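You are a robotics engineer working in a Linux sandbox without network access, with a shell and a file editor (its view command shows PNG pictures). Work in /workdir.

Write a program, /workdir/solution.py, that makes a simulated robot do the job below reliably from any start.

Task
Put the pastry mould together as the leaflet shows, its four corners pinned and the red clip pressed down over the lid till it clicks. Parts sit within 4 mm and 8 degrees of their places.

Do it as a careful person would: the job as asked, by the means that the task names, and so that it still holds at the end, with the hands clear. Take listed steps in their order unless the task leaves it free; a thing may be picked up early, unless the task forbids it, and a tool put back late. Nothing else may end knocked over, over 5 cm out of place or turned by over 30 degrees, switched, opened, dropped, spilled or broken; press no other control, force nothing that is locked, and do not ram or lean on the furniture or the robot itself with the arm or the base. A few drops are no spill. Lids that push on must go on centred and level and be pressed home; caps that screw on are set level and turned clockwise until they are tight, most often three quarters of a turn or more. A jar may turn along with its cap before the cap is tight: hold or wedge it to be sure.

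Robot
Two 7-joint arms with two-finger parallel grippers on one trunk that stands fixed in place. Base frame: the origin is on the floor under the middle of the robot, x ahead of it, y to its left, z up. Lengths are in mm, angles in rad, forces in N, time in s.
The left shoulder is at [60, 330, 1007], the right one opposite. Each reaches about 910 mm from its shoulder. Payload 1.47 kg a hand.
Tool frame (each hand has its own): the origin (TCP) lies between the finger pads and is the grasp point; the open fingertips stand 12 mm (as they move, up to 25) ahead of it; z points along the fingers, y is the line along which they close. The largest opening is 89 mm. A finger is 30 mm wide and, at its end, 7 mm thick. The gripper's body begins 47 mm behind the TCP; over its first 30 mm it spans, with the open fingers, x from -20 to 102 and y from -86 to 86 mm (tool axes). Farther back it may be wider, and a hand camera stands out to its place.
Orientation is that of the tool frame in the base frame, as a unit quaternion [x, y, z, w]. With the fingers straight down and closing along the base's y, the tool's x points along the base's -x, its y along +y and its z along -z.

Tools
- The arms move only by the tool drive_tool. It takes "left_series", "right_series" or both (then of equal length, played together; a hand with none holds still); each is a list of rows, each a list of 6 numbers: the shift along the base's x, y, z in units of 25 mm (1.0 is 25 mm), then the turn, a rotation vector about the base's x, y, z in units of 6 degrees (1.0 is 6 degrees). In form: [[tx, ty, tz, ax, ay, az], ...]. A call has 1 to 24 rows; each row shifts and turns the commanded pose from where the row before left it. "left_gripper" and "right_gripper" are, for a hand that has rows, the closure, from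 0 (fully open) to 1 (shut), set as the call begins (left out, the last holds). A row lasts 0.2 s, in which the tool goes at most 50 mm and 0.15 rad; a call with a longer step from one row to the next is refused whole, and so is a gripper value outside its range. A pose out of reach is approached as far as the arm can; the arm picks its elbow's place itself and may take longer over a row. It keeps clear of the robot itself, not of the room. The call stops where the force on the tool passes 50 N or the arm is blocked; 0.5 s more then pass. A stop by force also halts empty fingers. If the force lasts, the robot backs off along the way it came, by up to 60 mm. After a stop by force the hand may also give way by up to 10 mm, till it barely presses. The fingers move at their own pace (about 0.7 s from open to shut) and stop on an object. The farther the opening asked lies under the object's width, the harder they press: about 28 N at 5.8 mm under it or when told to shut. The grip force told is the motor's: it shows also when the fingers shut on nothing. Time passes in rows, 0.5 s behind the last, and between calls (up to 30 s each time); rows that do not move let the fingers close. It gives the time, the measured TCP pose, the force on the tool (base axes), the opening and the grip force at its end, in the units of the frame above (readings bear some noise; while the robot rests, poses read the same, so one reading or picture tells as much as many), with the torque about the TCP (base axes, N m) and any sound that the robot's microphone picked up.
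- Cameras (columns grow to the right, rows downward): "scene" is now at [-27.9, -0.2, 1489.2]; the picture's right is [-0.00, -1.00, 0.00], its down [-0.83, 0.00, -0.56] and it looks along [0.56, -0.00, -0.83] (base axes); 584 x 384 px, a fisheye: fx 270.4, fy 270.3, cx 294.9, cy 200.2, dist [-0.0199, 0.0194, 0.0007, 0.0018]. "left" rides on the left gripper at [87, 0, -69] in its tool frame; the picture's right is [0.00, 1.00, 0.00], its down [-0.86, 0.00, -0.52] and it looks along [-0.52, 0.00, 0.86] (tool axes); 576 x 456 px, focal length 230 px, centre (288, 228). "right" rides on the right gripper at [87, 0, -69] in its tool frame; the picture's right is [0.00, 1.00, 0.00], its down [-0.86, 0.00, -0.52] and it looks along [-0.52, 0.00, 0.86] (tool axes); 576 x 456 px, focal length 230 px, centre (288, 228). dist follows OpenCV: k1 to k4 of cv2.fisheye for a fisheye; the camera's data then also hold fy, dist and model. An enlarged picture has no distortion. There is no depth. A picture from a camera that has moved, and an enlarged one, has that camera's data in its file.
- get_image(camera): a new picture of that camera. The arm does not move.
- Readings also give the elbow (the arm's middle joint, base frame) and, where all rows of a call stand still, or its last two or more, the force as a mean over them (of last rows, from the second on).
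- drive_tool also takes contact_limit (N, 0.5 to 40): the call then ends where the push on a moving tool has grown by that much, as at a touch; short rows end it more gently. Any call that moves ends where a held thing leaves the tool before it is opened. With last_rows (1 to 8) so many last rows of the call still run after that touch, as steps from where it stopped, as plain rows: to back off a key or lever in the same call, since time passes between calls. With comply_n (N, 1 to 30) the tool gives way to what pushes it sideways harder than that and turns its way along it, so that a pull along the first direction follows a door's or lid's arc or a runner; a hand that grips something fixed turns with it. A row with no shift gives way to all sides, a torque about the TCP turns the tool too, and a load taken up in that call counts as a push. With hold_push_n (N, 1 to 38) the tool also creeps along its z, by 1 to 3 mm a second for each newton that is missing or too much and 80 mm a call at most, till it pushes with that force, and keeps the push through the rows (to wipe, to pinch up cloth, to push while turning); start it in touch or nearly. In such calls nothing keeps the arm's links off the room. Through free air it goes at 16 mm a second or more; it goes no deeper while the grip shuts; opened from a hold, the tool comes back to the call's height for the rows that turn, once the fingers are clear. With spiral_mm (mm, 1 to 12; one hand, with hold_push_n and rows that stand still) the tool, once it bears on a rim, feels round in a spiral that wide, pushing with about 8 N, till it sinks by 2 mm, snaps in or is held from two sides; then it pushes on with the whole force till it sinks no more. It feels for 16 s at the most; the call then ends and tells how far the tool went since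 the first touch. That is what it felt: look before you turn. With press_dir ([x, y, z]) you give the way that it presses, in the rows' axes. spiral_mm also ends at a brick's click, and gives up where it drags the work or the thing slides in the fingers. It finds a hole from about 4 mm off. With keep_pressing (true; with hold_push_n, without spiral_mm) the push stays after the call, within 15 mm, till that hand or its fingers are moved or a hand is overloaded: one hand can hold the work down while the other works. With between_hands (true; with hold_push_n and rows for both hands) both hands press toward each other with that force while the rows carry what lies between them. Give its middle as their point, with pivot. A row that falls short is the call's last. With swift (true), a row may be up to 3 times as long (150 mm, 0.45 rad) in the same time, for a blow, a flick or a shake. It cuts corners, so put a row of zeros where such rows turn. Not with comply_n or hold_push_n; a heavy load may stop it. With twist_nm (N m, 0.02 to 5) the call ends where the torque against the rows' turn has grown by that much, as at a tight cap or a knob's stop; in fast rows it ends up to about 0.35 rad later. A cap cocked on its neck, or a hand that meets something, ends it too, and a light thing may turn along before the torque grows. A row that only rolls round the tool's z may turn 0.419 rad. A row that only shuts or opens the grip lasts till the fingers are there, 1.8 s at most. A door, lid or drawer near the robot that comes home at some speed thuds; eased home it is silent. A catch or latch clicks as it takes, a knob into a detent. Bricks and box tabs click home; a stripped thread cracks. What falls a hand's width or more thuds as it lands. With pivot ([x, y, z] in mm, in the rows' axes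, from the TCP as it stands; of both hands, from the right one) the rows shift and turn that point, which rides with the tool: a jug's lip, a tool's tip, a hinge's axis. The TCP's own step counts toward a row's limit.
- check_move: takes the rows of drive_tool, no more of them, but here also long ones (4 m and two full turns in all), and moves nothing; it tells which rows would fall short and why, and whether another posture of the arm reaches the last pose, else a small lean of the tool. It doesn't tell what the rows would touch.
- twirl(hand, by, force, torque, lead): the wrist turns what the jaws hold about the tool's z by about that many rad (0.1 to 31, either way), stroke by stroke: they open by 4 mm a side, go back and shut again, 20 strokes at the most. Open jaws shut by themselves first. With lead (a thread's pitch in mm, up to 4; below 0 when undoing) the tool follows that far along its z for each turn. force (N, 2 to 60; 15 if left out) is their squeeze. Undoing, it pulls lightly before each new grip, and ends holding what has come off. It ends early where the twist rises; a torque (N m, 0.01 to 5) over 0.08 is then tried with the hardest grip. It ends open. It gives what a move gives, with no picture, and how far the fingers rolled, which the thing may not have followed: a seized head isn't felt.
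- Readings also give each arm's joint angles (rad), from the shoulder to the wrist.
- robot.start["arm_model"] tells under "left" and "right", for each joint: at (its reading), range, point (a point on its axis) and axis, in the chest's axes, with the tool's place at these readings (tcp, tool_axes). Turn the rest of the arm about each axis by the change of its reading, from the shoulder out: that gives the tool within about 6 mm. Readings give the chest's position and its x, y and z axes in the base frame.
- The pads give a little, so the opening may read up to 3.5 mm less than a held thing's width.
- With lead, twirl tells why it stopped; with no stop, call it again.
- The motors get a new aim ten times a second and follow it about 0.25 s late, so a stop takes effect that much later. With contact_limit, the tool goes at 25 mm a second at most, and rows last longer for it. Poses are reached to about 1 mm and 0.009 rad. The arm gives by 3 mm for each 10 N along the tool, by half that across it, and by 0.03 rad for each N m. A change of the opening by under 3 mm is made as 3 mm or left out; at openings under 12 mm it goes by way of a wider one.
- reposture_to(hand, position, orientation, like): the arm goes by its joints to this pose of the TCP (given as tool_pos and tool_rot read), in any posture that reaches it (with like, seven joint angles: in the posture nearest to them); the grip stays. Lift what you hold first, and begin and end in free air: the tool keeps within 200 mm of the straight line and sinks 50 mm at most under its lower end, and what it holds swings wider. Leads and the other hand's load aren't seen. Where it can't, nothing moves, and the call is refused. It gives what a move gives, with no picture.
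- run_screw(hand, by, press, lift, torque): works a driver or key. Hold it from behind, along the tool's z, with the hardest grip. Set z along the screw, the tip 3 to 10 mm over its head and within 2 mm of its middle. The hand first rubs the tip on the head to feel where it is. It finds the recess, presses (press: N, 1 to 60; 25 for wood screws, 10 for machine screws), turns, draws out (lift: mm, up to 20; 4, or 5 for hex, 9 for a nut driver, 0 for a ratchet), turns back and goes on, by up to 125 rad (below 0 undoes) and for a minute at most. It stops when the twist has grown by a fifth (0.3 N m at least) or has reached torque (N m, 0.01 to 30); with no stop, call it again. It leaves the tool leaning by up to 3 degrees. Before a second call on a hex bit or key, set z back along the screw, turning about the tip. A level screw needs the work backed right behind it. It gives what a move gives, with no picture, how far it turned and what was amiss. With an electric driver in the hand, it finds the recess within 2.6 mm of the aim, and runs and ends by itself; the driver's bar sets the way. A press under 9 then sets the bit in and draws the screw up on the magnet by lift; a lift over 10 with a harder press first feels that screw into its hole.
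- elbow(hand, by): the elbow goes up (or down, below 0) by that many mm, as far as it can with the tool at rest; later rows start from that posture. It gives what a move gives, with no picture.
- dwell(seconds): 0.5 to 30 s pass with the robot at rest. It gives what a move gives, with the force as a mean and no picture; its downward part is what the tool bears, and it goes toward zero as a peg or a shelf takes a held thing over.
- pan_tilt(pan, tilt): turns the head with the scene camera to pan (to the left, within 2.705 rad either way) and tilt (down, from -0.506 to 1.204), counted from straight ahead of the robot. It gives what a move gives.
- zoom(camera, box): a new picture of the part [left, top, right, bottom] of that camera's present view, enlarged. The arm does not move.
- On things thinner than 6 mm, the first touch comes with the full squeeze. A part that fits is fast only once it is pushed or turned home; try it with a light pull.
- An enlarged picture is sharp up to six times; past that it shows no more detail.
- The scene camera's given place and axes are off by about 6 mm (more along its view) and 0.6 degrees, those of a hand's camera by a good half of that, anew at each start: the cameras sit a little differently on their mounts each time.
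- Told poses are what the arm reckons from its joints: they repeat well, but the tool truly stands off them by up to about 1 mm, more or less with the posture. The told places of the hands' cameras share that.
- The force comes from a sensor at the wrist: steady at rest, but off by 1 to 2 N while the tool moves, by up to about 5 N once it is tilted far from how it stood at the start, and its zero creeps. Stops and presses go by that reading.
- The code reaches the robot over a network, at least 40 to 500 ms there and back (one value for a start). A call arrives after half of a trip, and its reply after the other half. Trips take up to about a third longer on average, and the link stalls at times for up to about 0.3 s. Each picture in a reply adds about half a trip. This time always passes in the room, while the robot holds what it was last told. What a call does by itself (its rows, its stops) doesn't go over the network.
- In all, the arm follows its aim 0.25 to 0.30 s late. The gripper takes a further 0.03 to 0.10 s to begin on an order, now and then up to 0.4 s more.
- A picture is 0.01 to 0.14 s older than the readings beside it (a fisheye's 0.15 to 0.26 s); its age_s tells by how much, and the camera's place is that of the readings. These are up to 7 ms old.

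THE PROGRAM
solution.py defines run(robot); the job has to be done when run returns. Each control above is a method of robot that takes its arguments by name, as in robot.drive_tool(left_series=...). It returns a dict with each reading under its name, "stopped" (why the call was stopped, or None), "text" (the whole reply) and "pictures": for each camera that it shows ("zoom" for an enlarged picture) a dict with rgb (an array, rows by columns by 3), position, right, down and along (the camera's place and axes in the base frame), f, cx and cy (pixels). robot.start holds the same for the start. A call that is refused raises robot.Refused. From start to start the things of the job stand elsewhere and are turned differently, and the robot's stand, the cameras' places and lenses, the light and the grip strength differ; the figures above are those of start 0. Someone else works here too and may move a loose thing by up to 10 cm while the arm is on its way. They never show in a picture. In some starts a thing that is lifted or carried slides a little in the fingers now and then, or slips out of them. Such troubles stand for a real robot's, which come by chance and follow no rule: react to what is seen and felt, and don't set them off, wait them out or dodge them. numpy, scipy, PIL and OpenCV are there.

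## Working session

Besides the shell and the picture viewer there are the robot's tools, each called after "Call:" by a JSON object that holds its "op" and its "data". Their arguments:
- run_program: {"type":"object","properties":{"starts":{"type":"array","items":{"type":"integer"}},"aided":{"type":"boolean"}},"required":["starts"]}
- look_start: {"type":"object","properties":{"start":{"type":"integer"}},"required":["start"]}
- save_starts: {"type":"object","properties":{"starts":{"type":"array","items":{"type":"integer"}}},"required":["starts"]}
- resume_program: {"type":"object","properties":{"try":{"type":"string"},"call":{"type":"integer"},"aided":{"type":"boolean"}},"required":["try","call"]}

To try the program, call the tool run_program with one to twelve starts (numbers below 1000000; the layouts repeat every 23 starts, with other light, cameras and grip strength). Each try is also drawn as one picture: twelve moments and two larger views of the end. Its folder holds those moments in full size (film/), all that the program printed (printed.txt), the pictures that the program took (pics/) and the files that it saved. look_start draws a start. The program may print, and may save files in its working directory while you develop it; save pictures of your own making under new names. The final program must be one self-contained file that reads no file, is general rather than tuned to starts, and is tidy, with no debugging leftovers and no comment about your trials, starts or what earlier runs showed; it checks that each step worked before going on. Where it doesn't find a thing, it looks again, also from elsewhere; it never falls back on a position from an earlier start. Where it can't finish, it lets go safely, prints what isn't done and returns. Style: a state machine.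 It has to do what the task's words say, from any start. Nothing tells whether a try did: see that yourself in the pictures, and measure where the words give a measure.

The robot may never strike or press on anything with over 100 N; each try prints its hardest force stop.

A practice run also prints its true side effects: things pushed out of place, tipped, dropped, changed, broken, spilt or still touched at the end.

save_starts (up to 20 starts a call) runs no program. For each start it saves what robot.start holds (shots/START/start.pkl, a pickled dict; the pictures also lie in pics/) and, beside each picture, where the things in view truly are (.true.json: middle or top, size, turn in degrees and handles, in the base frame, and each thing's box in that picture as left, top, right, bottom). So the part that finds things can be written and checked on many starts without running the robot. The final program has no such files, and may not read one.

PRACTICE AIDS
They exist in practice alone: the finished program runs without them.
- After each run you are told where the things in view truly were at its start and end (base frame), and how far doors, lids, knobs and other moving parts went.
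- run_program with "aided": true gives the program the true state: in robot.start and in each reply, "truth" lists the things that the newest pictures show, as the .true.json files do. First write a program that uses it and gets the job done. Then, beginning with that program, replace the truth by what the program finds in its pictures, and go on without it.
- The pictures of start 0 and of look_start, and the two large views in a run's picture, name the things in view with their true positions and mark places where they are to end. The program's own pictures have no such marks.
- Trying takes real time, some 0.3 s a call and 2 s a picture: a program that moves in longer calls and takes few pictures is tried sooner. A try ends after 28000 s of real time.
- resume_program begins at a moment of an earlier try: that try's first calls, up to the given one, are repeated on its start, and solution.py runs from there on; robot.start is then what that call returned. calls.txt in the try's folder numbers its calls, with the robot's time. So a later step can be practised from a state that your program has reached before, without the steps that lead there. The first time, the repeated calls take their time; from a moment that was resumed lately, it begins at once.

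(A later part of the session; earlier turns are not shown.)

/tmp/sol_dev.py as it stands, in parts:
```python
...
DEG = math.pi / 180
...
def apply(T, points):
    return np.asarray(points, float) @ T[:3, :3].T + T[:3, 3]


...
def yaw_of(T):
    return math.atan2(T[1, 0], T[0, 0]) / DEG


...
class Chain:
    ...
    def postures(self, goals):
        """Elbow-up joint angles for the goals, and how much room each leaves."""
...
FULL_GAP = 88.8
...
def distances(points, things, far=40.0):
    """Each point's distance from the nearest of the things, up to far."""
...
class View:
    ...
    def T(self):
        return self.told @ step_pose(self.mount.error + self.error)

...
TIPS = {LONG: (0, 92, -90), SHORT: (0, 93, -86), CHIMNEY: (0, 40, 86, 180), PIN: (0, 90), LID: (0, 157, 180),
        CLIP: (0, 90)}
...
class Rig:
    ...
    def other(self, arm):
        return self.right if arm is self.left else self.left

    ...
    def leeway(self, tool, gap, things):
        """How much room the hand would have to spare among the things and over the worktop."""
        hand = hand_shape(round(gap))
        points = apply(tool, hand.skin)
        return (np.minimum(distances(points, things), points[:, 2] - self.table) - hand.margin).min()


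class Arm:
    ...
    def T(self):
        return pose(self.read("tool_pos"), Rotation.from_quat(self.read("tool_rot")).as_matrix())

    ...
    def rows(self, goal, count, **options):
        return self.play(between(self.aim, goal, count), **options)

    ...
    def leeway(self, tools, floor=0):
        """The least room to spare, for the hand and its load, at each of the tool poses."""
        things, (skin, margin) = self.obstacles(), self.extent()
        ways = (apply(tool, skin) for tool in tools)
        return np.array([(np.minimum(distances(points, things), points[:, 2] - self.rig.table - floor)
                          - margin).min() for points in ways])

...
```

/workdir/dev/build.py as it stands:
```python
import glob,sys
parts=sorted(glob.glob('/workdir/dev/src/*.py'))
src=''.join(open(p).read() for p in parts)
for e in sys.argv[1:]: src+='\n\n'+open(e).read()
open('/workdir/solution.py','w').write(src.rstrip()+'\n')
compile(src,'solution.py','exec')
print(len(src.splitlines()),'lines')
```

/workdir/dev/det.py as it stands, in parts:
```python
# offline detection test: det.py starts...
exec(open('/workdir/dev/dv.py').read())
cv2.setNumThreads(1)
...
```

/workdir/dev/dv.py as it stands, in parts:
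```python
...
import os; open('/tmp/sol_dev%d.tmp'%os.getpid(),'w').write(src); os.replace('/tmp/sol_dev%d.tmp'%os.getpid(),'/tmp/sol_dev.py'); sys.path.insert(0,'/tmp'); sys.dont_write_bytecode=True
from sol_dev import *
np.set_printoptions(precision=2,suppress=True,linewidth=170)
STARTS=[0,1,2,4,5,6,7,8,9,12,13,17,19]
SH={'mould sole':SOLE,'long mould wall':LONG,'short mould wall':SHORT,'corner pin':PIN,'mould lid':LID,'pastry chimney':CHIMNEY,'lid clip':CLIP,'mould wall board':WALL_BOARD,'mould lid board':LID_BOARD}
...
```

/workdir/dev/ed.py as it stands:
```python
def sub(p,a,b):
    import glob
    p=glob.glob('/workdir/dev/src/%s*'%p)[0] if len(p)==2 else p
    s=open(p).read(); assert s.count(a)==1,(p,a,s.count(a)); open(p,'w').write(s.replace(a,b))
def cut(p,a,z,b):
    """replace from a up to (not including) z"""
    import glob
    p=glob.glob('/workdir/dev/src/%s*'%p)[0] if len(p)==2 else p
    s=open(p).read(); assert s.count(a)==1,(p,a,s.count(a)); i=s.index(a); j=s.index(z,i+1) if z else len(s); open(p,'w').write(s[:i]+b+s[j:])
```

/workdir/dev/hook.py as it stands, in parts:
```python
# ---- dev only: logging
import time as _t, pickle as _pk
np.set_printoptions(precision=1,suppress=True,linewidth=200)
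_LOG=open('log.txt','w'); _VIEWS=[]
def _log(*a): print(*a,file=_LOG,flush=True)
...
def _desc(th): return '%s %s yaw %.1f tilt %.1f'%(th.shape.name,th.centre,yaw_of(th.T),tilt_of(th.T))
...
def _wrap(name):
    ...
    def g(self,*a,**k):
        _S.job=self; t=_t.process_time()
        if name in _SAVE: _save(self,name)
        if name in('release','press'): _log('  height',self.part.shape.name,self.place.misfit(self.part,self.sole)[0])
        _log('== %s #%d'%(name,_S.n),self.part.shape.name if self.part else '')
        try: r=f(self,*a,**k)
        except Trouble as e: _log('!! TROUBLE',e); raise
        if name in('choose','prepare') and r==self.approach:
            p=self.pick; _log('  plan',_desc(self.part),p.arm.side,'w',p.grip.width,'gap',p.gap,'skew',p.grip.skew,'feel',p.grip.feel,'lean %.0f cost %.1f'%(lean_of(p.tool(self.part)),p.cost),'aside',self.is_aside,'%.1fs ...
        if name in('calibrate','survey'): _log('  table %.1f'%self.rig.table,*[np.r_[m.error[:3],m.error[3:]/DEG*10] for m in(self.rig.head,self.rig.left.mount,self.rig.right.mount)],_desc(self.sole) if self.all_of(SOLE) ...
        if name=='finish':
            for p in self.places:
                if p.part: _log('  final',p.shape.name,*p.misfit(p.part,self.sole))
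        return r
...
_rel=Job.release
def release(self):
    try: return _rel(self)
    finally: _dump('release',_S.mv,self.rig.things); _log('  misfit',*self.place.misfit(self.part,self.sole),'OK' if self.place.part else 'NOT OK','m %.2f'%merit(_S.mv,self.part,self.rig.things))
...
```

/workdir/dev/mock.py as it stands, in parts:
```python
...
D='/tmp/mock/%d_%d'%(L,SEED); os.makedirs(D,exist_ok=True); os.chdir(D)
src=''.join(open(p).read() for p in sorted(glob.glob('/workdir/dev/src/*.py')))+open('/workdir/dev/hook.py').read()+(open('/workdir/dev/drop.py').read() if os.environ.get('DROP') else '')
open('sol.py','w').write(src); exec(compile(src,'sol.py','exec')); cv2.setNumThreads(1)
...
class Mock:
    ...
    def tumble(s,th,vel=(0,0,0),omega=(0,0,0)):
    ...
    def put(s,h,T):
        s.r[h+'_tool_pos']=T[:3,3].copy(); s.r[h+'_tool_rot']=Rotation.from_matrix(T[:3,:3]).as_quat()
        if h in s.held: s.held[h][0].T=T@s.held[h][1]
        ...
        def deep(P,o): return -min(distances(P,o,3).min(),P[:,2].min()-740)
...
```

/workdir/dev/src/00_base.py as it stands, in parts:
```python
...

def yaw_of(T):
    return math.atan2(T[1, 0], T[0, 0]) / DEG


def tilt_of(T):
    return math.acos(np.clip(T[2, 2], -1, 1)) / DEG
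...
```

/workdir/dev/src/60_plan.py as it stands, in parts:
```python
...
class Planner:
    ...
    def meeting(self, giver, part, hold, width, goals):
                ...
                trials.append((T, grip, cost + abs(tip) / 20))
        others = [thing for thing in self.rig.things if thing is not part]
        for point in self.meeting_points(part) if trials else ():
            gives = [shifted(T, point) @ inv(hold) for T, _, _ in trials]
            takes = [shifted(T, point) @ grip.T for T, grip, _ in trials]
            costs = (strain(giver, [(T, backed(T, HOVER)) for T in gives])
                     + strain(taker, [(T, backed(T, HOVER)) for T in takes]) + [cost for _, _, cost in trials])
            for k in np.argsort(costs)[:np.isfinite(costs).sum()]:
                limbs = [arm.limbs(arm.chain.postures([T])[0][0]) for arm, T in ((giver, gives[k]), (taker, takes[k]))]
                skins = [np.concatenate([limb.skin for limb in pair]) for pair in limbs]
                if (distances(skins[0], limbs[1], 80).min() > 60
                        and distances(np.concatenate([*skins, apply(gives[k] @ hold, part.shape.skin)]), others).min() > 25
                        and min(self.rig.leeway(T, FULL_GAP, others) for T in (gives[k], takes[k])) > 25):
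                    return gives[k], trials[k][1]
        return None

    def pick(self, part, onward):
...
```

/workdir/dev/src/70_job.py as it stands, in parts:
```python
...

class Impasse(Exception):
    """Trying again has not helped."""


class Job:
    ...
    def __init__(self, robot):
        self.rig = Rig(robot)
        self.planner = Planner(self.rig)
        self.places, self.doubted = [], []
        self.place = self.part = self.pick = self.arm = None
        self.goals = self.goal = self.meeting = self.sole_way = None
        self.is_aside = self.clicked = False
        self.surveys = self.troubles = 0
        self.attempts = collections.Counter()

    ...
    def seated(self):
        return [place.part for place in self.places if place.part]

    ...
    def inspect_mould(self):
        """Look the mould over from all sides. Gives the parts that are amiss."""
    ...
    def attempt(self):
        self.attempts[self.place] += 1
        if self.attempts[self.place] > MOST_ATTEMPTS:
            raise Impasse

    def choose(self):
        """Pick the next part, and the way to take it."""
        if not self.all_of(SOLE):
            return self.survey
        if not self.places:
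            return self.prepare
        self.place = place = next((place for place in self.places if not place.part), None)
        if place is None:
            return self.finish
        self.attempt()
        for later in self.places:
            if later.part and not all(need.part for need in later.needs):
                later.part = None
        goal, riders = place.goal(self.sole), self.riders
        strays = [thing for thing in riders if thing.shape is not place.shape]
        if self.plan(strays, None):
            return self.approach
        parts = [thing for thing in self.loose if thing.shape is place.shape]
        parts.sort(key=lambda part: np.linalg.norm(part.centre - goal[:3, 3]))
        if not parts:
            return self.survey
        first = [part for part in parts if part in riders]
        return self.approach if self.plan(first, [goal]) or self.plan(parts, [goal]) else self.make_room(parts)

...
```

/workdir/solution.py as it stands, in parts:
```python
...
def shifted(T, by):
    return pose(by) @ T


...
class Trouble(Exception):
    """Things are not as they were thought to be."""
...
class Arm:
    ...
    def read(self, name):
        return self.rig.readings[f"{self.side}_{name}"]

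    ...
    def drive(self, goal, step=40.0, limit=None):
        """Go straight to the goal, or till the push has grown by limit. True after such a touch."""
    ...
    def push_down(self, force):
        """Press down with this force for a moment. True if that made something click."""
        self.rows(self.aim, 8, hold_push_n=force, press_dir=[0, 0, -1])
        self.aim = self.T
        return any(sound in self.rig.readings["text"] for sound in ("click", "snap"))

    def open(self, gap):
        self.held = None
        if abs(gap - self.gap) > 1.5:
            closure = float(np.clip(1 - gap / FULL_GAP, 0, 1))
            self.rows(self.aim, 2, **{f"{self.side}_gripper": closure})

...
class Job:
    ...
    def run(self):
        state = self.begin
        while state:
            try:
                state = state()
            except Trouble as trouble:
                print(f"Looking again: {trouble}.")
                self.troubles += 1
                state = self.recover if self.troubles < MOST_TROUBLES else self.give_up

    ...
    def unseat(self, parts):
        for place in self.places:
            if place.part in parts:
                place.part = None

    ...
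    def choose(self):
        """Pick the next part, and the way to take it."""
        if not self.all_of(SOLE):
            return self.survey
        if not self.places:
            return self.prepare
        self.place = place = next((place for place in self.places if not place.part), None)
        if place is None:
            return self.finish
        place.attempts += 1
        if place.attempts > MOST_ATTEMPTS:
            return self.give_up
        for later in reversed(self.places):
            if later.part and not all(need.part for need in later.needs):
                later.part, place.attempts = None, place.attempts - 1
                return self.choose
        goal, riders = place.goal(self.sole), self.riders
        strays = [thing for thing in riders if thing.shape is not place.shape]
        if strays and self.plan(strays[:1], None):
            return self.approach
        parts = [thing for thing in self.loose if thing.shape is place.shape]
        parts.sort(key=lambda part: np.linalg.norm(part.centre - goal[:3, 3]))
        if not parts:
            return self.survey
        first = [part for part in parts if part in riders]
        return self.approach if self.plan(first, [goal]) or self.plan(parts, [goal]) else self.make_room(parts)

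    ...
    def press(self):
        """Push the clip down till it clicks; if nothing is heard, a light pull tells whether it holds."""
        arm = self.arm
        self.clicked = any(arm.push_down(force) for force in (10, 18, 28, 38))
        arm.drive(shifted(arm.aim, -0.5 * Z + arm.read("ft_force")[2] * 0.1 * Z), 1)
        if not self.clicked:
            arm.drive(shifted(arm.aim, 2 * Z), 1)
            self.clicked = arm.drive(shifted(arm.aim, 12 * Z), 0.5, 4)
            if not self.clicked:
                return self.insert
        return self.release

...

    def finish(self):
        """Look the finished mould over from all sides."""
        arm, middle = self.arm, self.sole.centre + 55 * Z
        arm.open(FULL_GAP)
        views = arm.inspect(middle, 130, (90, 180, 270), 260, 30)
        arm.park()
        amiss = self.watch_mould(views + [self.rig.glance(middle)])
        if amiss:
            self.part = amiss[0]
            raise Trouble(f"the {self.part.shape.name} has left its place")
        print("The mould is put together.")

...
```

```bash
cd /workdir && for r in 023_start47 023_start38 020_start54 020_start58 020_start29; do grep -A9 "^== press" runs/$r/log.txt | cut -c1-170 | grep "#"; echo; done
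```

```text
== press #419 clip
     #420 789s drive r n8 {'hold_push_n': 10} [379.9, 43.1, 864.4] F [-0.9, -1.8, 9.6] gap 28.0 
     #421 792s drive r n8 {'hold_push_n': 18} [378.8, 42.2, 863.5] F [-4.8, -6.7, 16.9] gap 28.0  | heard: snap
     #422 793s drive r n2  [378.8, 42.2, 863.5] F [-4.2, -5.8, 14.9] gap 28.0 
== release #422 clip
     #423 795s drive r n2  [378.6, 42.0, 863.5] F [1.1, 0.5, -0.3] gap 39.2 
     #424 797s drive r n6  [379.1, 41.8, 925.4] F [1.0, 0.3, -0.8] gap 39.2 
     #425 798s drive r n1  [378.9, 41.6, 934.0] F [1.2, 0.7, -0.1] gap 39.2 

== press #357 clip
     #358 671s drive r n8 {'hold_push_n': 10} [380.3, 40.2, 864.0] F [-1.7, -1.9, 10.2] gap 28.1 
     #359 673s drive r n8 {'hold_push_n': 18} [381.3, 41.5, 863.6] F [-3.1, -1.8, 16.6] gap 28.1 
     #360 675s drive r n8 {'hold_push_n': 28} [379.9, 40.3, 862.6] F [-8.2, -9.4, 27.9] gap 28.1  | heard: snap
     #361 677s drive r n3  [379.9, 39.6, 862.6] F [-7.2, -9.4, 23.9] gap 28.1 
== release #361 clip
     #362 679s drive r n2  [379.8, 39.5, 862.5] F [-0.5, 0.1, -0.2] gap 39.2 
     #363 681s drive r n6  [379.3, 39.7, 920.0] F [-0.1, -0.2, -0.4] gap 39.2 
     #364 682s drive r n2  [380.0, 38.7, 932.9] F [-0.4, 0.0, -0.6] gap 39.2 

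== press #422 clip
     #423 668s drive r n8 {'hold_push_n': 10} [380.8, -37.8, 864.3] F [-1.9, -0.7, 9.1] gap 28.0 
     #424 671s drive r n8 {'hold_push_n': 18} [380.9, -37.9, 863.2] F [-4.6, -4.0, 17.4] gap 28.0  | heard: snap
     #425 672s drive r n2  [380.9, -37.9, 863.2] F [-3.8, -3.3, 15.7] gap 28.0 
== release #425 clip
     #426 674s drive r n2  [380.8, -38.0, 863.2] F [-0.3, -0.2, 0.0] gap 39.2 
     #427 675s drive r n6  [379.4, -39.3, 925.7] F [-0.1, -0.3, 0.2] gap 39.2 
     #428 676s drive r n1  [380.5, -37.9, 934.3] F [-0.3, -0.1, 0.0] gap 39.2 

== press #388 clip
     #389 788s drive r n8 {'hold_push_n': 10} [380.2, 43.7, 866.7] F [-2.5, -1.5, 10.1] gap 28.1 
     #390 791s drive r n8 {'hold_push_n': 18} [379.8, 43.4, 865.5] F [-6.3, -6.2, 18.4] gap 28.1  | heard: snap
     #391 792s drive r n2  [379.7, 41.8, 865.6] F [-6.0, -8.7, 16.8] gap 28.1 
== release #391 clip
     #392 795s drive r n2  [379.7, 41.7, 865.5] F [0.1, 0.1, 0.1] gap 39.1 
     #393 797s drive r n6  [378.4, 41.1, 927.2] F [-0.1, 0.4, -0.1] gap 39.1 
     #394 798s drive r n1  [380.0, 39.6, 935.6] F [0.1, 0.3, -0.1] gap 39.1 

== press #398 clip
     #399 724s drive r n8 {'hold_push_n': 10} [381.5, 41.6, 865.1] F [-1.1, -2.2, 9.8] gap 28.0 
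     #400 726s drive r n8 {'hold_push_n': 18} [380.4, 41.3, 864.3] F [-5.4, -6.7, 18.8] gap 28.0  | heard: snap
     #401 727s drive r n2  [380.4, 41.3, 864.3] F [-4.0, -4.6, 15.2] gap 28.0 
== release #401 clip
     #402 729s drive r n2  [380.4, 41.3, 864.3] F [0.4, -0.5, -0.2] gap 39.2 
     #403 731s drive r n6  [380.2, 40.2, 925.7] F [0.4, -0.6, -0.2] gap 39.2 
     #404 732s drive r n1  [380.9, 41.2, 934.8] F [0.2, -0.5, -0.2] gap 39.2 
```

```bash
cd /workdir && cat > /tmp/e.py <<'EOF'
exec(open('/workdir/dev/ed.py').read())
cut('70','''        arm.drive(shifted(arm.aim, -0.5 * Z + arm.read''','''    def release(self):''','''        arm.push_down(2)
        self.clicked = self.clicked or arm.drive(shifted(arm.aim, 12 * Z), 0.5, 7)
        return self.release if self.clicked else self.insert

''')
cut('70','''    def finish(self):''','''        print("The mould is put together.")''','''    def finish(self):
        """Check the finished mould; what is amiss is done again."""
        amiss = self.inspect_mould()
        if amiss:
            self.part = amiss[0]
            self.unseat(amiss)
            raise Trouble(f"the {self.part.shape.name} has left its place")
''')
sub('70','''        if place is None:
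            return self.finish
        self.attempt()
''','''        self.attempt()
        if place is None:
            return self.finish
''')
sub('70','''            except Trouble as trouble:
                print(f"Looking again: {trouble}.")''','''            except SETBACKS as trouble:
                print(f"Looking again: {trouble}.")''')
sub('70','''            except Trouble as trouble:
                print(f"The {arm.side} arm stays''','''            except SETBACKS as trouble:
                print(f"The {arm.side} arm stays''')
sub('70','''

class Impasse(Exception):''','''SETBACKS = Trouble, ValueError, LookupError, cv2.error  # pictures that show too little can make the sums fail


class Impasse(Exception):''')
sub('/workdir/dev/hook.py','''        except Trouble as e: _log('!! TROUBLE',e); raise
''','''        except Trouble as e: _log('!! TROUBLE',e); raise
        except Impasse: _log('!! IMPASSE'); raise
        except Exception: import traceback; _log('!! BUG',traceback.format_exc()); raise
''')
EOF
python3 /tmp/e.py && python3 dev/build.py && awk 'length>118{print FILENAME": "FNR": "length}' dev/src/*.py; python3 -m pyflakes solution.py 2>&1 | head; python3 - <<'EOF'
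import ast,re
src=open('/workdir/solution.py').read(); t=ast.parse(src)
names=set()
for n in ast.walk(t):
    if isinstance(n,(ast.FunctionDef,ast.ClassDef)): names.add(n.name)
    if isinstance(n,ast.Name) and isinstance(n.ctx,ast.Store): names.add(n.id)
    if isinstance(n,ast.Attribute) and isinstance(n.ctx,ast.Store): names.add(n.attr)
    if isinstance(n,ast.arg): names.add(n.arg)
print([k for k in sorted(names) if len(re.findall(r'\b'+k+r'\b',src))<2])
EOF
cat dev/mock.py
```

```text
2406 lines
dev/src/60_plan.py: 238: 119
dev/src/60_plan.py: 241: 123
dev/src/70_job.py: 273: 119
python3.13: No module named pyflakes
['sole_way', 'yaw_of']
# offline stand-in: mock.py layout seed [slip rate] [move rate] [scatter] -> /tmp/mock/L_S/
import sys,os,glob,pickle,random,time,traceback
os.environ['OMP_NUM_THREADS']='1'
L,SEED=int(sys.argv[1]),int(sys.argv[2]); SLIP,MOVE,SCAT=(list(map(float,sys.argv[3:]))+[0,0,0])[:3]
D='/tmp/mock/%d_%d'%(L,SEED); os.makedirs(D,exist_ok=True); os.chdir(D)
src=''.join(open(p).read() for p in sorted(glob.glob('/workdir/dev/src/*.py')))+open('/workdir/dev/hook.py').read()+(open('/workdir/dev/drop.py').read() if os.environ.get('DROP') else '')
open('sol.py','w').write(src); exec(compile(src,'sol.py','exec')); cv2.setNumThreads(1)
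rnd=np.random.default_rng(SEED); exec(open('/workdir/dev/phys.py').read())
ONLY=[globals()[n] for n in os.environ.get('ONLY','').split(',') if n]; MAXSLIP=int(os.environ.get('MAXSLIP',4))
RGB=dict(wood=(215,165,110),green=(70,115,75),red=(190,35,30),gold=(200,150,30),black=(35,35,44),steel=(200,196,192),white=(240,236,232))
def render(T,f,cx,cy,size,things,near):
    W,H=size; v,u=np.indices((H,W),np.float32); d=np.dstack([(u-cx)/f,(v-cy)/f,np.ones_like(u)])@T[:3,:3].T.astype('f4'); o=T[:3,3]
    z=np.where(d[...,2]<-.01,(740-o[2])/np.minimum(d[...,2],-.01),1e5); p=o+z[...,None]*d
    on=(p[...,0]>near)&(p[...,0]<1060)&(p[...,1]>-540)&(p[...,1]<850)
    im=np.where(on[...,None],np.float32(RGB['wood']),np.float32((60,30,25))); z=np.where(on,z,1e5)
    for th in things:
        sh=th.shape; sol=list(sh.solids)+[m for m in getattr(sh,'drawn',[]) if m not in sh.solids and m.radii]
        base=next((s.colour for s in sh.solids if s.colour),'black') if sh is not PIN else 'steel'
        if sh is LEAFLET: sol=[box(210,1,(0,282),'white',0,turn(X,-20))]
        for s in sol:
            M=th.T@s.T; h=s.half.copy()
            if s.radii: h[:2]=max(s.radii)
            q=apply(inv(T)@M,h*np.array(list(itertools.product((-1,1),repeat=3))))
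            if q[:,2].min()<3: continue
            px=q[:,:2]/q[:,2:]*f+(cx,cy); a=np.maximum(px.min(0),0).astype(int); b=np.minimum(px.max(0)+2,size).astype(int)
            if (b<=a).any(): continue
            sl=np.s_[a[1]:b[1],a[0]:b[0]]; e=apply(inv(M),o).astype('f4'); w=d[sl]@M[:3,:3].astype('f4')+1e-9
            t1,t2=(-h-e)/w,(h-e)/w; lo=np.minimum(t1,t2); t,t9=lo.max(2),np.maximum(t1,t2).min(2); n=np.eye(3)[lo.argmax(2)]; dark=1
            if s.radii:
                k=(s.radii[1]-s.radii[0])/(2*h[2]); r0=np.mean(s.radii)+k*e[2]
                A=w[...,0]**2+w[...,1]**2-(k*w[...,2])**2; B=w[...,0]*e[0]+w[...,1]*e[1]-r0*k*w[...,2]; Q=B*B-A*(e[0]**2+e[1]**2-r0**2)
                ts=(-B-np.sqrt(np.maximum(Q,0)))/A; ps=e+ts[...,None]*w; pc=e+lo[...,2:]*w; rc=np.hypot(pc[...,0],pc[...,1])
                cap=rc<np.mean(s.radii)+k*pc[...,2]; side=(Q>0)&(np.abs(ps[...,2])<h[2])
                t=np.where(cap,lo[...,2],ts); t9=np.where(cap|side,1e9,-1); n=np.where(cap[...,None],Z,unit(ps*(1,1,0)))
                for end,r in s.bores: dark=np.where(cap&(rc<r)&(pc[...,2]*end>0),.55,dark)
                if s not in sh.solids: dark=.25
            hit=(t<t9)&(t>0)&(t<z[sl]); z[sl][hit]=t[hit]
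            shade=(.5+.55*np.abs(n@(M[:3,:3].T@unit(np.array([.2,.45,.85])))))*dark*(1 if s.colour else .9)
            im[sl][hit]=(shade[...,None]*RGB[s.colour or base])[hit]
    return np.clip(cv2.GaussianBlur(im,(0,0),.8)+rnd.normal(0,1.5,(H,W,1)),0,255).astype('u1')
class Mock:
    class Refused(Exception): pass
    def __init__(s):
        s.start=pickle.load(open('/workdir/shots/%d/start.pkl'%L,'rb')); s.r=dict(s.start); s.clock=0; s.n=0
        s.things=[Thing(_SH[n],T) for n,T in pickle.load(open('/workdir/data/scene%d.pkl'%L,'rb'))[0]]
        s.sole=s.things[0]; s.near=s.things[1].centre[0]-340; s.seated={}
        class R: robot=s; readings=s.r
        s.arms={h:Arm(R,h,k) for h,k in(('left',1),('right',-1))}; s.held={}
        s.err={c:step_pose(rnd.normal(0,1,6)*np.repeat([m,a*DEG],3)) for c,m,a in(('left',2,.2),('right',2,.2),('scene',3.5,.35))}
        for th in s.things[3:]:
            if th.shape in TIPS and rnd.random()<SCAT: s.drop(th,100)
    def others(s,th): return [t for t in s.things if t is not th]
    def drop(s,th,far,keep=False):
        s.seated.pop(th,None); c=th.centre
        for k in range(3000):
            tips=TIPS[th.shape]; tip=87 if th.shape is PIN else rnd.choice([t for t in tips if t!=40])
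            rest=resting(th.shape,tip)
            if keep: rest=pose(rot=th.T[:3,:3])@pose(-th.shape.centre); rest=shifted(rest,-Z*apply(rest,th.shape.skin)[:,2].min())
            T=pose((*(c[:2]+rnd.normal(0,far*(1+k/300)/2,2)),740))@turn(Z,rnd.normal(0,20) if keep else rnd.uniform(0,360))@rest
            for up in(0,12):
                P=apply(shifted(T,up*Z),th.shape.skin); boards=[b for b in s.things if b.shape in BASES[1:]]
                if P[:,0].min()>s.near+10 and P[:,0].max()<790 and -470<P[:,1].min() and P[:,1].max()<620 and distances(P+.5*Z,s.others(th)).min()>0.4 and distances(P+Z,[t for t in s.others(th) if t not in boards]).min()>4 and(not up or (distances(P*(1,1,0)+745*Z,boards)<0).mean()>.8):
                    th.T=shifted(T,up*Z); _log('  ** now',_desc(th)); return
    def seat(s,th,lateral,height):
        for p in leaflet_steps(s.sole):
            if p.shape is th.shape:
                sh,a=p.misfit(th,s.sole)
                if np.hypot(*sh[:2])<lateral and a<8 and -6<sh[2]<height: return p,sh
        return None,None
    def tumble(s,th,vel=(0,0,0),omega=(0,0,0)):
        pinned=any(t.shape in(PIN,CLIP) for t in s.seated); held=[v[0] for v in s.held.values()]; s.seated.pop(th,None)
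        def movable(t):
            if t is th or t in held or t.shape not in TIPS or np.linalg.norm(t.centre-th.centre)>300: return False
            if t in s.seated: return t.shape in(LONG,SHORT) and not pinned
            return distances(t.skin,[b for b in s.things if b.shape in BASES]).min()>-1.5
        free=[th]+[t for t in s.things if movable(t)]; before=[t.T.copy() for t in free]; fall(s.things,free,vel,omega)
        for t,B in zip(free,before):
            if t is not th and max(apart(B,t.T))<3: t.T=B; continue
            p=t is not s.sole and s.seat(t,2.2,1.5)[0]
            if p and p.misfit(t,s.sole)[1]<2: s.seated[t]=p
            else: s.seated.pop(t,None)
            if t is not th or np.any(vel) or max(apart(B,t.T))>6: _log('  ** now',_desc(t))
    def free(s,th):
        p,sh=s.seat(th,3,4)
        if p: th.T=min((p.goal(s.sole)@y for y in symmetries(th.shape)),key=lambda T:apart(T,th.T)[1]); s.seated[th]=p; return
        if th.shape is PIN and tilt_of(th.T)<8 and distances(th.skin[-5:],[s.things[1]]).min()<0: return
        if th.skin[:,2].min()>765: _log('  ** DROPPED',_desc(th))
        s.tumble(th)
    def put(s,h,T):
        s.r[h+'_tool_pos']=T[:3,3].copy(); s.r[h+'_tool_rot']=Rotation.from_matrix(T[:3,:3]).as_quat()
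        if h in s.held: s.held[h][0].T=T@s.held[h][1]
    def depth(s,h):
        a=s.arms[h]; th=s.held.get(h,[None])[0]; o=[t for t in s.things if t is not th]
        def deep(P,o): return -min(distances(P,o,3).min(),P[:,2].min()-740)
        d=deep(apply(a.T,hand_shape(round(a.gap)).skin),o+s.arms['left' if h=='right' else 'right'].body())
        if th:
            p,sh=s.seat(th,2.3,100)
            if th.shape is PIN and tilt_of(th.T)<8: o=[t for t in o if t.shape is not LID_BOARD]
            d=max(d,-sh[2] if p else deep(th.skin,o))
        return d
    def reply(s,stopped=None,text='',**k):
        s.n+=1; s.clock+=1.5
        if rnd.random()<MOVE:
            th=rnd.choice([t for t in s.things if t.shape in TIPS])
            if th not in s.seated and th.shape is not PIN and all(np.linalg.norm(a.T[:3,3]-th.centre)>150 for a in s.arms.values()): _log('  ** moved',_desc(th)); s.drop(th,90,True)
        return dict(s.r,stopped=stopped,text=text,clock=s.clock,pictures=k)
    slips=0
    def mishap(s,h,step,vel):
        if h in s.held and len({id(v[0]) for v in s.held.values()})==len(s.held) and s.slips<MAXSLIP and s.held[h][0].shape in(ONLY or GRIPS) and rnd.random()<SLIP*step/500:
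            th,H=s.held[h]
            if th.shape is PIN and distances(th.skin,[s.things[1]]+list(s.seated)).min()<0 or th.shape is CHIMNEY and distances(th.skin,[s.things[1]]+list(s.seated)).min()<0: return
            if rnd.random()<.3 and th.shape is not SOLE: s.held[h]=th,pose((rnd.normal(0,2),0,abs(rnd.normal(0,2))))@turn(Y,rnd.normal(0,4))@H; s.put(h,s.arms[h].T); _log('  ** slid')
            else: del s.held[h]; s.slips+=1; _log('  ** slipped',_desc(th)); s.tumble(th,vel+rnd.normal(0,20,3),rnd.normal(0,1.5,3)); s.r[h+'_finger_gap']=0; return 'the held thing left the tool'
    def grip(s,h,gap):
        a=s.arms[h]
        if h in s.held and gap>a.gap+1:
            th=s.held.pop(h)[0]
            if all(v[0] is not th for v in s.held.values()): s.free(th)
        elif h in s.held: return
        elif gap<1:
            c=[(inv(th.T@y@g.pick)@a.T,th,y,g) for th in s.things if th.shape in GRIPS and np.linalg.norm(th.centre-a.T[:3,3])<130 for g in GRIPS[th.shape] for y in symmetries(th.shape)]
            c=[(apart(e[0],np.eye(4))[0]/6+apart(e[0],np.eye(4))[1]/(12 if not e[1].shape.symmetry else 5),*e) for e in c if np.linalg.norm(e[0][:3,3])<12]
            if c and min(e[0] for e in c)<2.2:
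                _,res,th,y,g=min(c,key=lambda e:e[0]); res=pose(res[:3,3]*(1,0,1),spin(rotvec(res[:3,:3])*(0,1,0)))
                s.held[h]=th,inv(y@g.T@res); gap=g.width-.3; s.seated.pop(th,None); s.put(h,a.T)
        s.r[h+'_finger_gap']=gap
    def drive_tool(s,contact_limit=None,hold_push_n=None,press_dir=None,**k):
        h='left' if 'left_series' in k else 'right'; a=s.arms[h]; rows=np.array(k[h+'_series']); stop=None
        if len(rows)>24 or np.linalg.norm(rows[:,:3],axis=1).max()>2 or np.linalg.norm(rows[:,3:],axis=1).max()*6*DEG>.15: raise s.Refused('step')
        if h+'_gripper' in k: s.grip(h,88.8*(1-k[h+'_gripper']))
        if hold_push_n: return s.reply(text='heard: snap' if hold_push_n>20 else '')
        d0=max(0,s.depth(h)); worst=0
        for row in rows:
            A=a.T; B=pose(A[:3,3]+25*row[:3],spin(row[3:]*6*DEG)@A[:3,:3])
            for T in between(A,B,max(1,math.ceil(apart(A,B)[0]/(.8 if contact_limit else 8)))):
                s.put(h,T); d=s.depth(h); worst=max(worst,d-d0)
                if contact_limit and d>d0+.3: stop='the force on the tool changed by as much as was asked'; break
            stop=stop or s.mishap(h,apart(A,B)[0],125*row[:3]*(.2 if contact_limit else 1))
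            if stop: break
        if worst>1.5: _log('  ** COLLISION %.1f'%worst)
        q,miss=a.chain.solve(a.T[None],a.q[None],12); s.r[h+'_joint angles']=q[0]
        if miss[0]>3 or abs(q[0,6])>a.chain.high[6]: _log('  ** OUT OF REACH',miss,q)
        return s.reply(stop)
    def reposture_to(s,hand,position,orientation,like):
        a=s.arms[hand]; worst=-9
        stop=None
        for T in a.chain.forward(np.linspace(a.q,like,30))[0]: d=T[:3,3]-a.T[:3,3]; s.put(hand,T); worst=max(worst,s.depth(hand)); stop=stop or s.mishap(hand,np.linalg.norm(d),d*10)
        if worst>0: _log('  ** COLLISION swing %.1f'%worst)
        s.put(hand,pose(position,Rotation.from_quat(orientation).as_matrix())); s.r[hand+'_joint angles']=np.array(like)
        return s.reply(stop)
    def pan_tilt(s,**k): return s.reply()
    def dwell(s,**k): return s.reply()
    def get_image(s,camera): return s.reply(scene=s.start['pictures']['scene'])
    def zoom(s,camera,box):
        lens=s.start['pictures'][camera]; P=(np.reshape(box,(2,2))-(lens['cx'],lens['cy']))/lens['f']
        if camera=='scene':
            T=pose_of(lens); c=P.mean(0); r=np.linalg.norm(c)+1e-9; c=c*math.tan(r)/r; half=(P[1]-P[0])/2/math.cos(r)**1.5; P=np.array([c-half,c+half]); size=(584,584)
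        else: T=s.arms[camera].T@s.arms[camera].camera; size=(576,456)
        f=size[0]/(P[1,0]-P[0,0]); cx,cy=-f*P[0]
        rgb=render(T@s.err[camera],f,cx,cy,size,s.things+[Thing(hand_shape(round(a.gap)),a.T) for a in s.arms.values()],s.near)
        if os.environ.get('PICS'): cv2.imwrite('%d.png'%(s.n+1),rgb[...,::-1])
        s.r['truth']=[dict(name=next(k for k,v in _TN.items() if v is t.shape),centre=t.centre.round().tolist(),yaw=round(yaw_of(t.T)),tilt=round(tilt_of(t.T)),T=t.T.copy()) for t in s.things if t.shape in GRIPS]
        return s.reply(zoom=dict(rgb=rgb,position=T[:3,3],right=T[:3,0],down=T[:3,1],along=T[:3,2],f=f,cx=cx,cy=cy))
m=Mock(); t0=time.time(); sys.stdout=open('printed.txt','w')
try: run(m)
except Exception: traceback.print_exc(file=sys.stdout)
print('MOCK seated %d/12 calls %d %.0fs'%(len(m.seated),m.n,time.time()-t0)); sys.stdout.flush()
```

```bash
cd /workdir && cat > /tmp/e.py <<'EOF'
exec(open('/workdir/dev/ed.py').read())
sub('00','''def yaw_of(T):
    return math.atan2(T[1, 0], T[0, 0]) / DEG


''','')
sub('70','self.goals = self.goal = self.meeting = self.sole_way = None','self.goals = self.goal = self.meeting = None')
sub('/workdir/dev/hook.py','import time as _t, pickle as _pk\n','import time as _t, pickle as _pk\ndef yaw_of(T): return math.atan2(T[1,0],T[0,0])/DEG\n')
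sub('/workdir/dev/dv.py','from sol_dev import *\n','from sol_dev import *\ndef yaw_of(T): return math.atan2(T[1,0],T[0,0])/DEG\n')
M='/workdir/dev/mock.py'
sub(M,"            d=max(d,-sh[2] if p else deep(th.skin,o))","            d=max(d,-sh[2] if p else deep(th.skin,[t for t in o if t not in s.riding]))")
sub(M,"    slips=0\n","    slips=0; riding=[]\n")
sub(M,"s.seated.pop(th,None); s.put(h,a.T)\n","s.seated.pop(th,None); s.put(h,a.T); s.riding=[t for t in s.things if t is not th and t.shape in TIPS and t not in s.seated and min(distances(th.skin+k*Z,[t]).min() for k in range(2,46,2))<0]\n")
sub(M,"        if worst>1.5: _log('  ** COLLISION %.1f'%worst)\n","        if worst>1.5: _log('  ** COLLISION %.1f'%worst)\n        if h in s.held and rows[:,2].sum()>1:\n            for t in s.riding: _log('  ** rider',_desc(t)); s.tumble(t,(0,0,1))\n            s.riding=[]\n")
sub('60','''                limbs = [arm.limbs(arm.chain.postures([T])[0][0]) for arm, T in ((giver, gives[k]), (taker, takes[k]))]
                skins = [np.concatenate([limb.skin for limb in pair]) for pair in limbs]
                if (distances(skins[0], limbs[1], 80).min() > 60
                        and distances(np.concatenate([*skins, apply(gives[k] @ hold, part.shape.skin)]), others).min() > 25
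                        and min(self.rig.leeway(T, FULL_GAP, others) for T in (gives[k], takes[k])) > 25):
                    return gives[k], trials[k][1]
        return None
''','''                if self.can_meet(giver, gives[k], takes[k], apply(gives[k] @ hold, part.shape.skin), others):
                    return gives[k], trials[k][1]
        return None

    def can_meet(self, giver, give, take, load, things):
        """Whether the arms at these tool poses, and the load's points, keep clear of each other and the things."""
        limbs = [arm.limbs(arm.chain.postures([T])[0][0]) for arm, T in ((giver, give), (self.rig.other(giver), take))]
        skins = [np.concatenate([limb.skin for limb in pair]) for pair in limbs]
        return (distances(skins[0], limbs[1], 80).min() > 60
                and distances(np.concatenate([*skins, load]), things).min() > 25
                and min(self.rig.leeway(T, FULL_GAP, things) for T in (give, take)) > 25)
''')
EOF
python3 /tmp/e.py && cat dev/sum.py && cat > dev/mb.sh <<'EOF'
#!/bin/bash
# mb.sh "L S slip move scat" ...  : run mocks two at a time, then summarise
cd /workdir; printf '%s\n' "$@" | xargs -P2 -I{} sh -c 'OMP_NUM_THREADS=1 timeout 2400 python3 dev/mock.py {} >/dev/null 2>/tmp/mock_err_$$.txt'
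for a in "$@"; do set -- $a; d=/tmp/mock/$1_$2; echo "$1_$2: $(tail -2 $d/printed.txt | tr '\n' ' ') slips $(grep -c '\*\* slipped' $d/log.txt) troubles $(grep -c '!! TROUBLE' $d/log.txt) bugs $(grep -c '!! BUG' $d/log.txt) coll $(grep -c 'COLLISION' $d/log.txt) wrong $(grep -c WRONG $d/log.txt) reach $(grep -c 'OUT OF' $d/log.txt) drop $(grep -c DROPPED $d/log.txt)"; done
EOF
chmod +x dev/mb.sh; dev/mb.sh "0 101 0.4" "1 102 0.4" "4 103 0.4" "5 104 0.4 0.004" "6 105 0.4 0.004" "8 106 0.4" "9 107 0.4" "17 108 0.4 0.004" "2 109 0.5" "12 110 0.5" "13 111 0.5 0.004" "19 112 0.5" > /tmp/mb1.txt 2>&1; cat /tmp/mb1.txt
```

```text
import sys,glob,re
# compact log: sum.py run-prefix [level]
lv=int(sys.argv[2]) if len(sys.argv)>2 else 0
for d in sorted(glob.glob('/tmp/mock/'+sys.argv[1][1:] if sys.argv[1][0]=='m' else '/workdir/runs/'+sys.argv[1]+'*')):
    print('#####',d.split('/')[-1]); last=''
    for l in open(d+'/log.txt'):
        l=l.rstrip()
        if l.startswith('=='): last=l
        if l.startswith('  plan'):
            l=re.sub(r'yaw | skew 0| feel False| aside False| cost|\.\d(?=[ \]])|\.(?=[ \]])','',l); l=re.sub(' +',' ',l)
            if lv or re.search('skew|feel|aside',l) : print(last.split()[2],l[:130])
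        elif l.startswith(('!!','  **')): print(last,l[:170])
        elif l.startswith('  misfit'):
            if lv or 'NOT' in l: print('   ',last[11:],re.sub(r'(\.\d)\d+',r'\1',l))
        elif l.startswith('  lost') or (lv>1 and l.startswith('  found')) or (lv and l.startswith('  final')): print(re.sub(r'(\.\d)\d+',r'\1',l))
        elif lv and re.match('== (hand_over|set_down|survey|seek|put_away|press)',l): print('   ',l)
    t=open(d+'/printed.txt').read().strip().split('\n')
    print('  >>',*( [x[:200] for x in t[-8:]] if any('Traceback' in x for x in t) else [x[:200] for x in t[-2 if t[-1].startswith('MOCK') else -1:]]),sep='\n  ' if any('Traceback' in x for x in t) else ' ')
Still running in the background as job /tmp/bash_jobs.1000/f0ff1b5190b7 (pid 14576).
```

```bash
cd /workdir && cat /tmp/mb1.txt; cat /tmp/mock_err_* | tail -5
```

```text
0_101: Not done: long wall, short wall, short wall, pin, pin, pin, pin, lid, clip, chimney, chimney MOCK seated 1/12 calls 394 884s  slips 2 troubles 2 bugs 0 coll 0 wrong 0 reach 0 drop 0
1_102: The mould is put together. MOCK seated 12/12 calls 523 207s  slips 3 troubles 3 bugs 0 coll 0 wrong 0 reach 0 drop 0
4_103: The mould is put together. MOCK seated 12/12 calls 631 272s  slips 4 troubles 4 bugs 0 coll 0 wrong 0 reach 0 drop 0
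5_104: Not done: long wall, short wall, short wall, pin, pin, pin, pin, lid, clip, chimney, chimney MOCK seated 1/12 calls 131 55s  slips 1 troubles 31 bugs 0 coll 0 wrong 0 reach 3 drop 0
6_105: The mould is put together. MOCK seated 12/12 calls 470 199s  slips 2 troubles 2 bugs 0 coll 0 wrong 0 reach 0 drop 0
8_106: The mould is put together. MOCK seated 12/12 calls 547 203s  slips 4 troubles 4 bugs 0 coll 0 wrong 0 reach 0 drop 0
9_107: Not done: the whole mould MOCK seated 0/12 calls 157 71s  slips 1 troubles 1 bugs 0 coll 0 wrong 5 reach 0 drop 0
17_108: Not done: short wall, pin, pin, pin, pin, lid, clip, chimney, chimney MOCK seated 3/12 calls 309 108s  slips 4 troubles 30 bugs 0 coll 0 wrong 0 reach 9 drop 0
2_109: The mould is put together. MOCK seated 12/12 calls 516 198s  slips 4 troubles 4 bugs 0 coll 0 wrong 0 reach 0 drop 0
12_110: Not done: short wall, short wall, pin, pin, pin, pin, lid, clip, chimney, chimney MOCK seated 2/12 calls 203 70s  slips 2 troubles 30 bugs 0 coll 0 wrong 0 reach 2 drop 0
13_111: Not done: the whole mould MOCK seated 0/12 calls 185 97s  slips 2 troubles 2 bugs 0 coll 0 wrong 10 reach 0 drop 0
19_112: The mould is put together. MOCK seated 12/12 calls 571 257s  slips 4 troubles 4 bugs 0 coll 0 wrong 0 reach 0 drop 0
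```

```bash
cd /workdir && for m in 0_101 5_104 9_107 17_108 12_110 13_111; do python3 dev/sum.py m$m 0 | uniq -c | cut -c1-190 | head -24; done
```

```text
      1 ##### 0_101
      1 #29  plan sole [643 20 746 ] 91 tilt 0 left w 53 gap 66 feel True lean 0 0 0.2s
      1 == insert #87 long wall   ** slid
      1 #105  plan long wall [800 366 787] 103 tilt 0 left w 3 gap 25 skew 10 lean 10 1 0.2s
      1 == insert #114 long wall   ** slid
      1 == insert #185 short wall   ** slipped short wall [ 511.  -163.9  864. ] yaw -13.4 tilt 24.4
      1 == insert #185 short wall   ** now short wall [ 449.4 -219.3  747. ] yaw -34.6 tilt 94.7
      1 == insert #185 short wall !! TROUBLE the short wall slipped out of the right hand
      1 == insert #225 short wall   ** slipped short wall [400.3 -76.5 935.5] yaw -179.8 tilt 0.1
      1 == insert #225 short wall   ** now short wall [336.1 -96.  765.1] yaw -66.8 tilt 128.7
      1 == insert #225 short wall   ** now long wall [-1138.1  -350.9   747. ] yaw -13.9 tilt 94.7
      1 == insert #225 short wall   ** now short wall [ -1.3 137.2 748.1] yaw -150.4 tilt 83.8
      1 == insert #225 short wall !! TROUBLE the short wall slipped out of the right hand
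      1   lost long wall [437.8  20.1 779.8] yaw -89.6 tilt 0.1
      1   lost short wall [399.3 112.  779.8] yaw 0.1 tilt 0.2
      1 #272  plan short wall [336 -96 762] -66 tilt 127 left w 66 gap 82 lean 38 4 aside True 1.5s
      1 == survey #394 short wall !! IMPASSE
      1   >> Not done: long wall, short wall, short wall, pin, pin, pin, pin, lid, clip, chimney, chimney MOCK seated 1/12 calls 394 884s
      1 ##### 5_104
      1 #29  plan sole [594 50 746 ] 87 tilt 0 left w 53 gap 66 feel True lean 0 0 0.2s
      1 #102  plan long wall [788 204 752] 88 tilt 87 left w 3 gap 15 feel True lean 3 4 0.6s
      1 == hand_over #116 long wall   ** OUT OF REACH [55.1] [[ 0.2  1.5 -0.  -0.1  0.4  2.   0.9]]
      1 == hand_over #116 long wall   ** OUT OF REACH [374.3] [[ 0.3  2.1  0.2 -0.1  0.7  2.3  3.1]]
      1 == hand_over #116 long wall   ** OUT OF REACH [346.2] [[ 0.3  2.   0.2 -0.1  0.7  2.3  3.1]]
      1 == hand_over #116 long wall !! TROUBLE the left arm finds no clear way
      1 == put_away #128 long wall   ** slipped long wall [560.3   0.4 903.7] yaw -39.9 tilt 45.3
      1 == put_away #128 long wall   ** now long wall [551.3 -17.9 747. ] yaw -25.9 tilt 94.7
      2 == put_away #128 long wall !! TROUBLE the long wall slipped out of the right hand
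     28 == seek #130 long wall !! TROUBLE the left arm finds no clear way
      1   >> Not done: long wall, short wall, short wall, pin, pin, pin, pin, lid, clip, chimney, chimney MOCK seated 1/12 calls 131 55s
      1 ##### 9_107
      1 #29  plan sole [588 148 746 ] 90 tilt 0 left w 53 gap 66 feel True lean 0 0 0.1s
      1 == set_down #44 sole   ** slipped sole [520.2  92.1 790. ] yaw 90.0 tilt 0.0
      1 == set_down #44 sole   ** now sole [505.8  84.7 752.1] yaw 91.9 tilt 3.0
      1 == set_down #44 sole !! TROUBLE the sole slipped out of the left hand
      1 == seek #47 sole   ** WRONG mould sole [506.0, 85.0, 752.0] 92 3 <> None
      1 == survey #56 sole   ** WRONG mould sole [506.0, 85.0, 752.0] 92 3 <> None
      1 == survey #82 sole   ** WRONG mould sole [506.0, 85.0, 752.0] 92 3 <> None
      1 == survey #107 sole   ** WRONG mould sole [506.0, 85.0, 752.0] 92 3 <> None
      1 == survey #132 sole   ** WRONG mould sole [506.0, 85.0, 752.0] 92 3 <> None
      1 == survey #157 sole !! IMPASSE
      1   >> Not done: the whole mould MOCK seated 0/12 calls 157 71s
      1 ##### 17_108
      1 #29  plan lid [784 -32 763] 94 tilt 0 right w 63 gap 79 lean 22 3 aside True 0.8s
      1 == set_down #39 lid   ** slipped lid [784.5 -32.6 840.2] yaw 94.1 tilt 0.0
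      1 == set_down #39 lid   ** now lid [786.9 -34.2 762.5] yaw 98.0 tilt 0.0
      1 == set_down #39 lid !! TROUBLE the lid slipped out of the right hand
      1 #52  plan lid [786 -34 763] 98 tilt 0 right w 63 gap 79 lean 22 3 aside True 0.6s
      1 #83  plan short wall [771 248 752] 172 tilt 82 left w 17 gap 31 lean 9 8 aside True 1.4s
      1 #93  plan short wall [771 248 752] 172 tilt 82 left w 17 gap 26 lean 14 10 aside True 1.5s
      1 == set_down #122 short wall   ** slipped short wall [503.9 -92.2 858. ] yaw 93.9 tilt 28.9
      1 == set_down #122 short wall   ** now short wall [479.6 -78.2 748.1] yaw 66.6 tilt 83.8
      1 == set_down #122 short wall !! TROUBLE the short wall slipped out of the right hand
      1 #135  plan sole [695 148 746 ] 89 tilt 0 left w 53 gap 66 feel True lean 0 0 0.1s
      1 == insert #196 long wall   ** slipped long wall [497.7 160.2 783.6] yaw -90.1 tilt 0.2
      1 == insert #196 long wall   ** now long wall [497.6 160.2 781.1] yaw -90.6 tilt 0.0
      1 == insert #196 long wall !! TROUBLE the long wall slipped out of the left hand
      1 #217  plan long wall [812 509 787 ] 65 tilt 0 left w 3 gap 25 skew 10 lean 18 3 0.2s
      1 == insert #249 short wall   ** slipped short wall [459.7  63.5 874. ] yaw -179.9 tilt 0.2
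      1 == insert #249 short wall   ** now short wall [405.5  38.3 765.8] yaw -135.1 tilt 84.6
      1 == insert #249 short wall !! TROUBLE the short wall slipped out of the left hand
      1 #264  plan short wall [405 38 763] -135 tilt 84 left w 3 gap 15 feel True lean 37 5 0.9s
      1 == grasp #273 short wall   ** moved lid [ 540.3 -359.1  751.5] yaw -179.9 tilt 0.0
      1 == grasp #273 short wall   ** now lid [ 592.8 -317.7  751.5] yaw -178.5 tilt 0.0
      1 == insert #292 short wall   ** OUT OF REACH [0.5] [[ 1.7  0.8 -1.2  1.7  0.8  1.3  3.5]]
      2 == insert #292 short wall   ** OUT OF REACH [0.] [[ 1.7  0.8 -1.2  1.7  0.7  1.3  3.5]]
      1 ##### 12_110
      1 #29  plan sole [590 -7 746 ] 90 tilt 0 left w 53 gap 66 feel True lean 0 0 0.2s
      1 == grasp #84 long wall   ** slipped long wall [610.4 328.4 807. ] yaw 70.6 tilt 0.0
      1 == grasp #84 long wall   ** now long wall [609.8 329.  786. ] yaw 74.5 tilt 0.0
      1 == grasp #84 long wall !! TROUBLE the long wall slipped out of the left hand
      1 == grasp #151 short wall   ** slipped short wall [546.5 401.5 797. ] yaw -19.3 tilt 0.0
      1 == grasp #151 short wall   ** now short wall [559.5 438.8 759.1] yaw -19.5 tilt 83.8
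      1 == grasp #151 short wall !! TROUBLE the short wall slipped out of the left hand
      1 #168  plan short wall [749 159 745] 98 tilt 93 left w 3 gap 15 feel True lean 3 4 1.1s
      1 == hand_over #183 short wall   ** OUT OF REACH [417.5] [[ 0.3  2.1  0.3 -0.1  0.8  2.3  3.4]]
      1 == hand_over #183 short wall   ** OUT OF REACH [442.5] [[ 0.3  2.1  0.3 -0.1  0.7  2.3  3.5]]
      1 == hand_over #183 short wall !! TROUBLE the left arm finds no clear way
      1 == seek #201 short wall !! TROUBLE the left arm finds no clear way
     26 == seek #202 short wall !! TROUBLE the left arm finds no clear way
      1   >> Not done: short wall, short wall, pin, pin, pin, pin, lid, clip, chimney, chimney MOCK seated 2/12 calls 203 70s
      1 ##### 13_111
      1 #29  plan sole [600 150 746 ] 90 tilt 0 left w 53 gap 66 feel True lean 0 0 0.2s
      1 == set_down #44 sole   ** slipped sole [556.5 115.7 814. ] yaw 90.7 tilt 0.0
      1 == set_down #44 sole   ** now sole [541.8  95.9 751.8] yaw 92.9 tilt 2.7
      1 == set_down #44 sole !! TROUBLE the sole slipped out of the left hand
      1 #56  plan sole [541 95 751] 92 tilt 2 left w 53 gap 66 feel True lean 3 0 0.2s
      1 == set_down #71 sole   ** slipped sole [496.3  61.9 818.4] yaw 92.2 tilt 2.0
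      1 == set_down #71 sole   ** now sole [483.4  52.1 772.8] yaw 91.0 tilt 11.6
      1 == set_down #71 sole !! TROUBLE the sole slipped out of the left hand
      1   lost chimney [540.6 -49.5 769.9] yaw 0.0 tilt 0.2
      1 == seek #75 sole   ** WRONG mould sole [483.0, 52.0, 773.0] 91 12 <> None
      1 == seek #75 sole   ** WRONG pastry chimney [541.0, -49.0, 770.0] 0 0 <> chimney [ 567.1 -175.6  770. ] yaw 0.0 tilt 0.0
      1 == survey #84 sole   ** WRONG mould sole [483.0, 52.0, 773.0] 91 12 <> None
      1 == survey #84 sole   ** WRONG pastry chimney [541.0, -49.0, 770.0] 0 0 <> chimney [ 567.3 -175.6  770.2] yaw -0.0 tilt 0.1
      1 == survey #110 sole   ** WRONG mould sole [483.0, 52.0, 773.0] 91 12 <> None
      1 == survey #110 sole   ** WRONG pastry chimney [541.0, -49.0, 770.0] 0 0 <> chimney [ 567.1 -175.7  770.2] yaw -0.0 tilt 0.3
      1 == survey #135 sole   ** WRONG mould sole [483.0, 52.0, 773.0] 91 12 <> None
      1 == survey #135 sole   ** WRONG pastry chimney [541.0, -49.0, 770.0] 0 0 <> chimney [ 567.1 -175.5  770.3] yaw -0.0 tilt 0.5
      1 == survey #160 sole   ** WRONG mould sole [483.0, 52.0, 773.0] 91 12 <> None
      1 == survey #160 sole   ** WRONG pastry chimney [541.0, -49.0, 770.0] 0 0 <> chimney [ 567.1 -175.6  770.3] yaw -0.0 tilt 0.3
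      1 == survey #185 sole !! IMPASSE
      1   >> Not done: the whole mould MOCK seated 0/12 calls 185 97s
```

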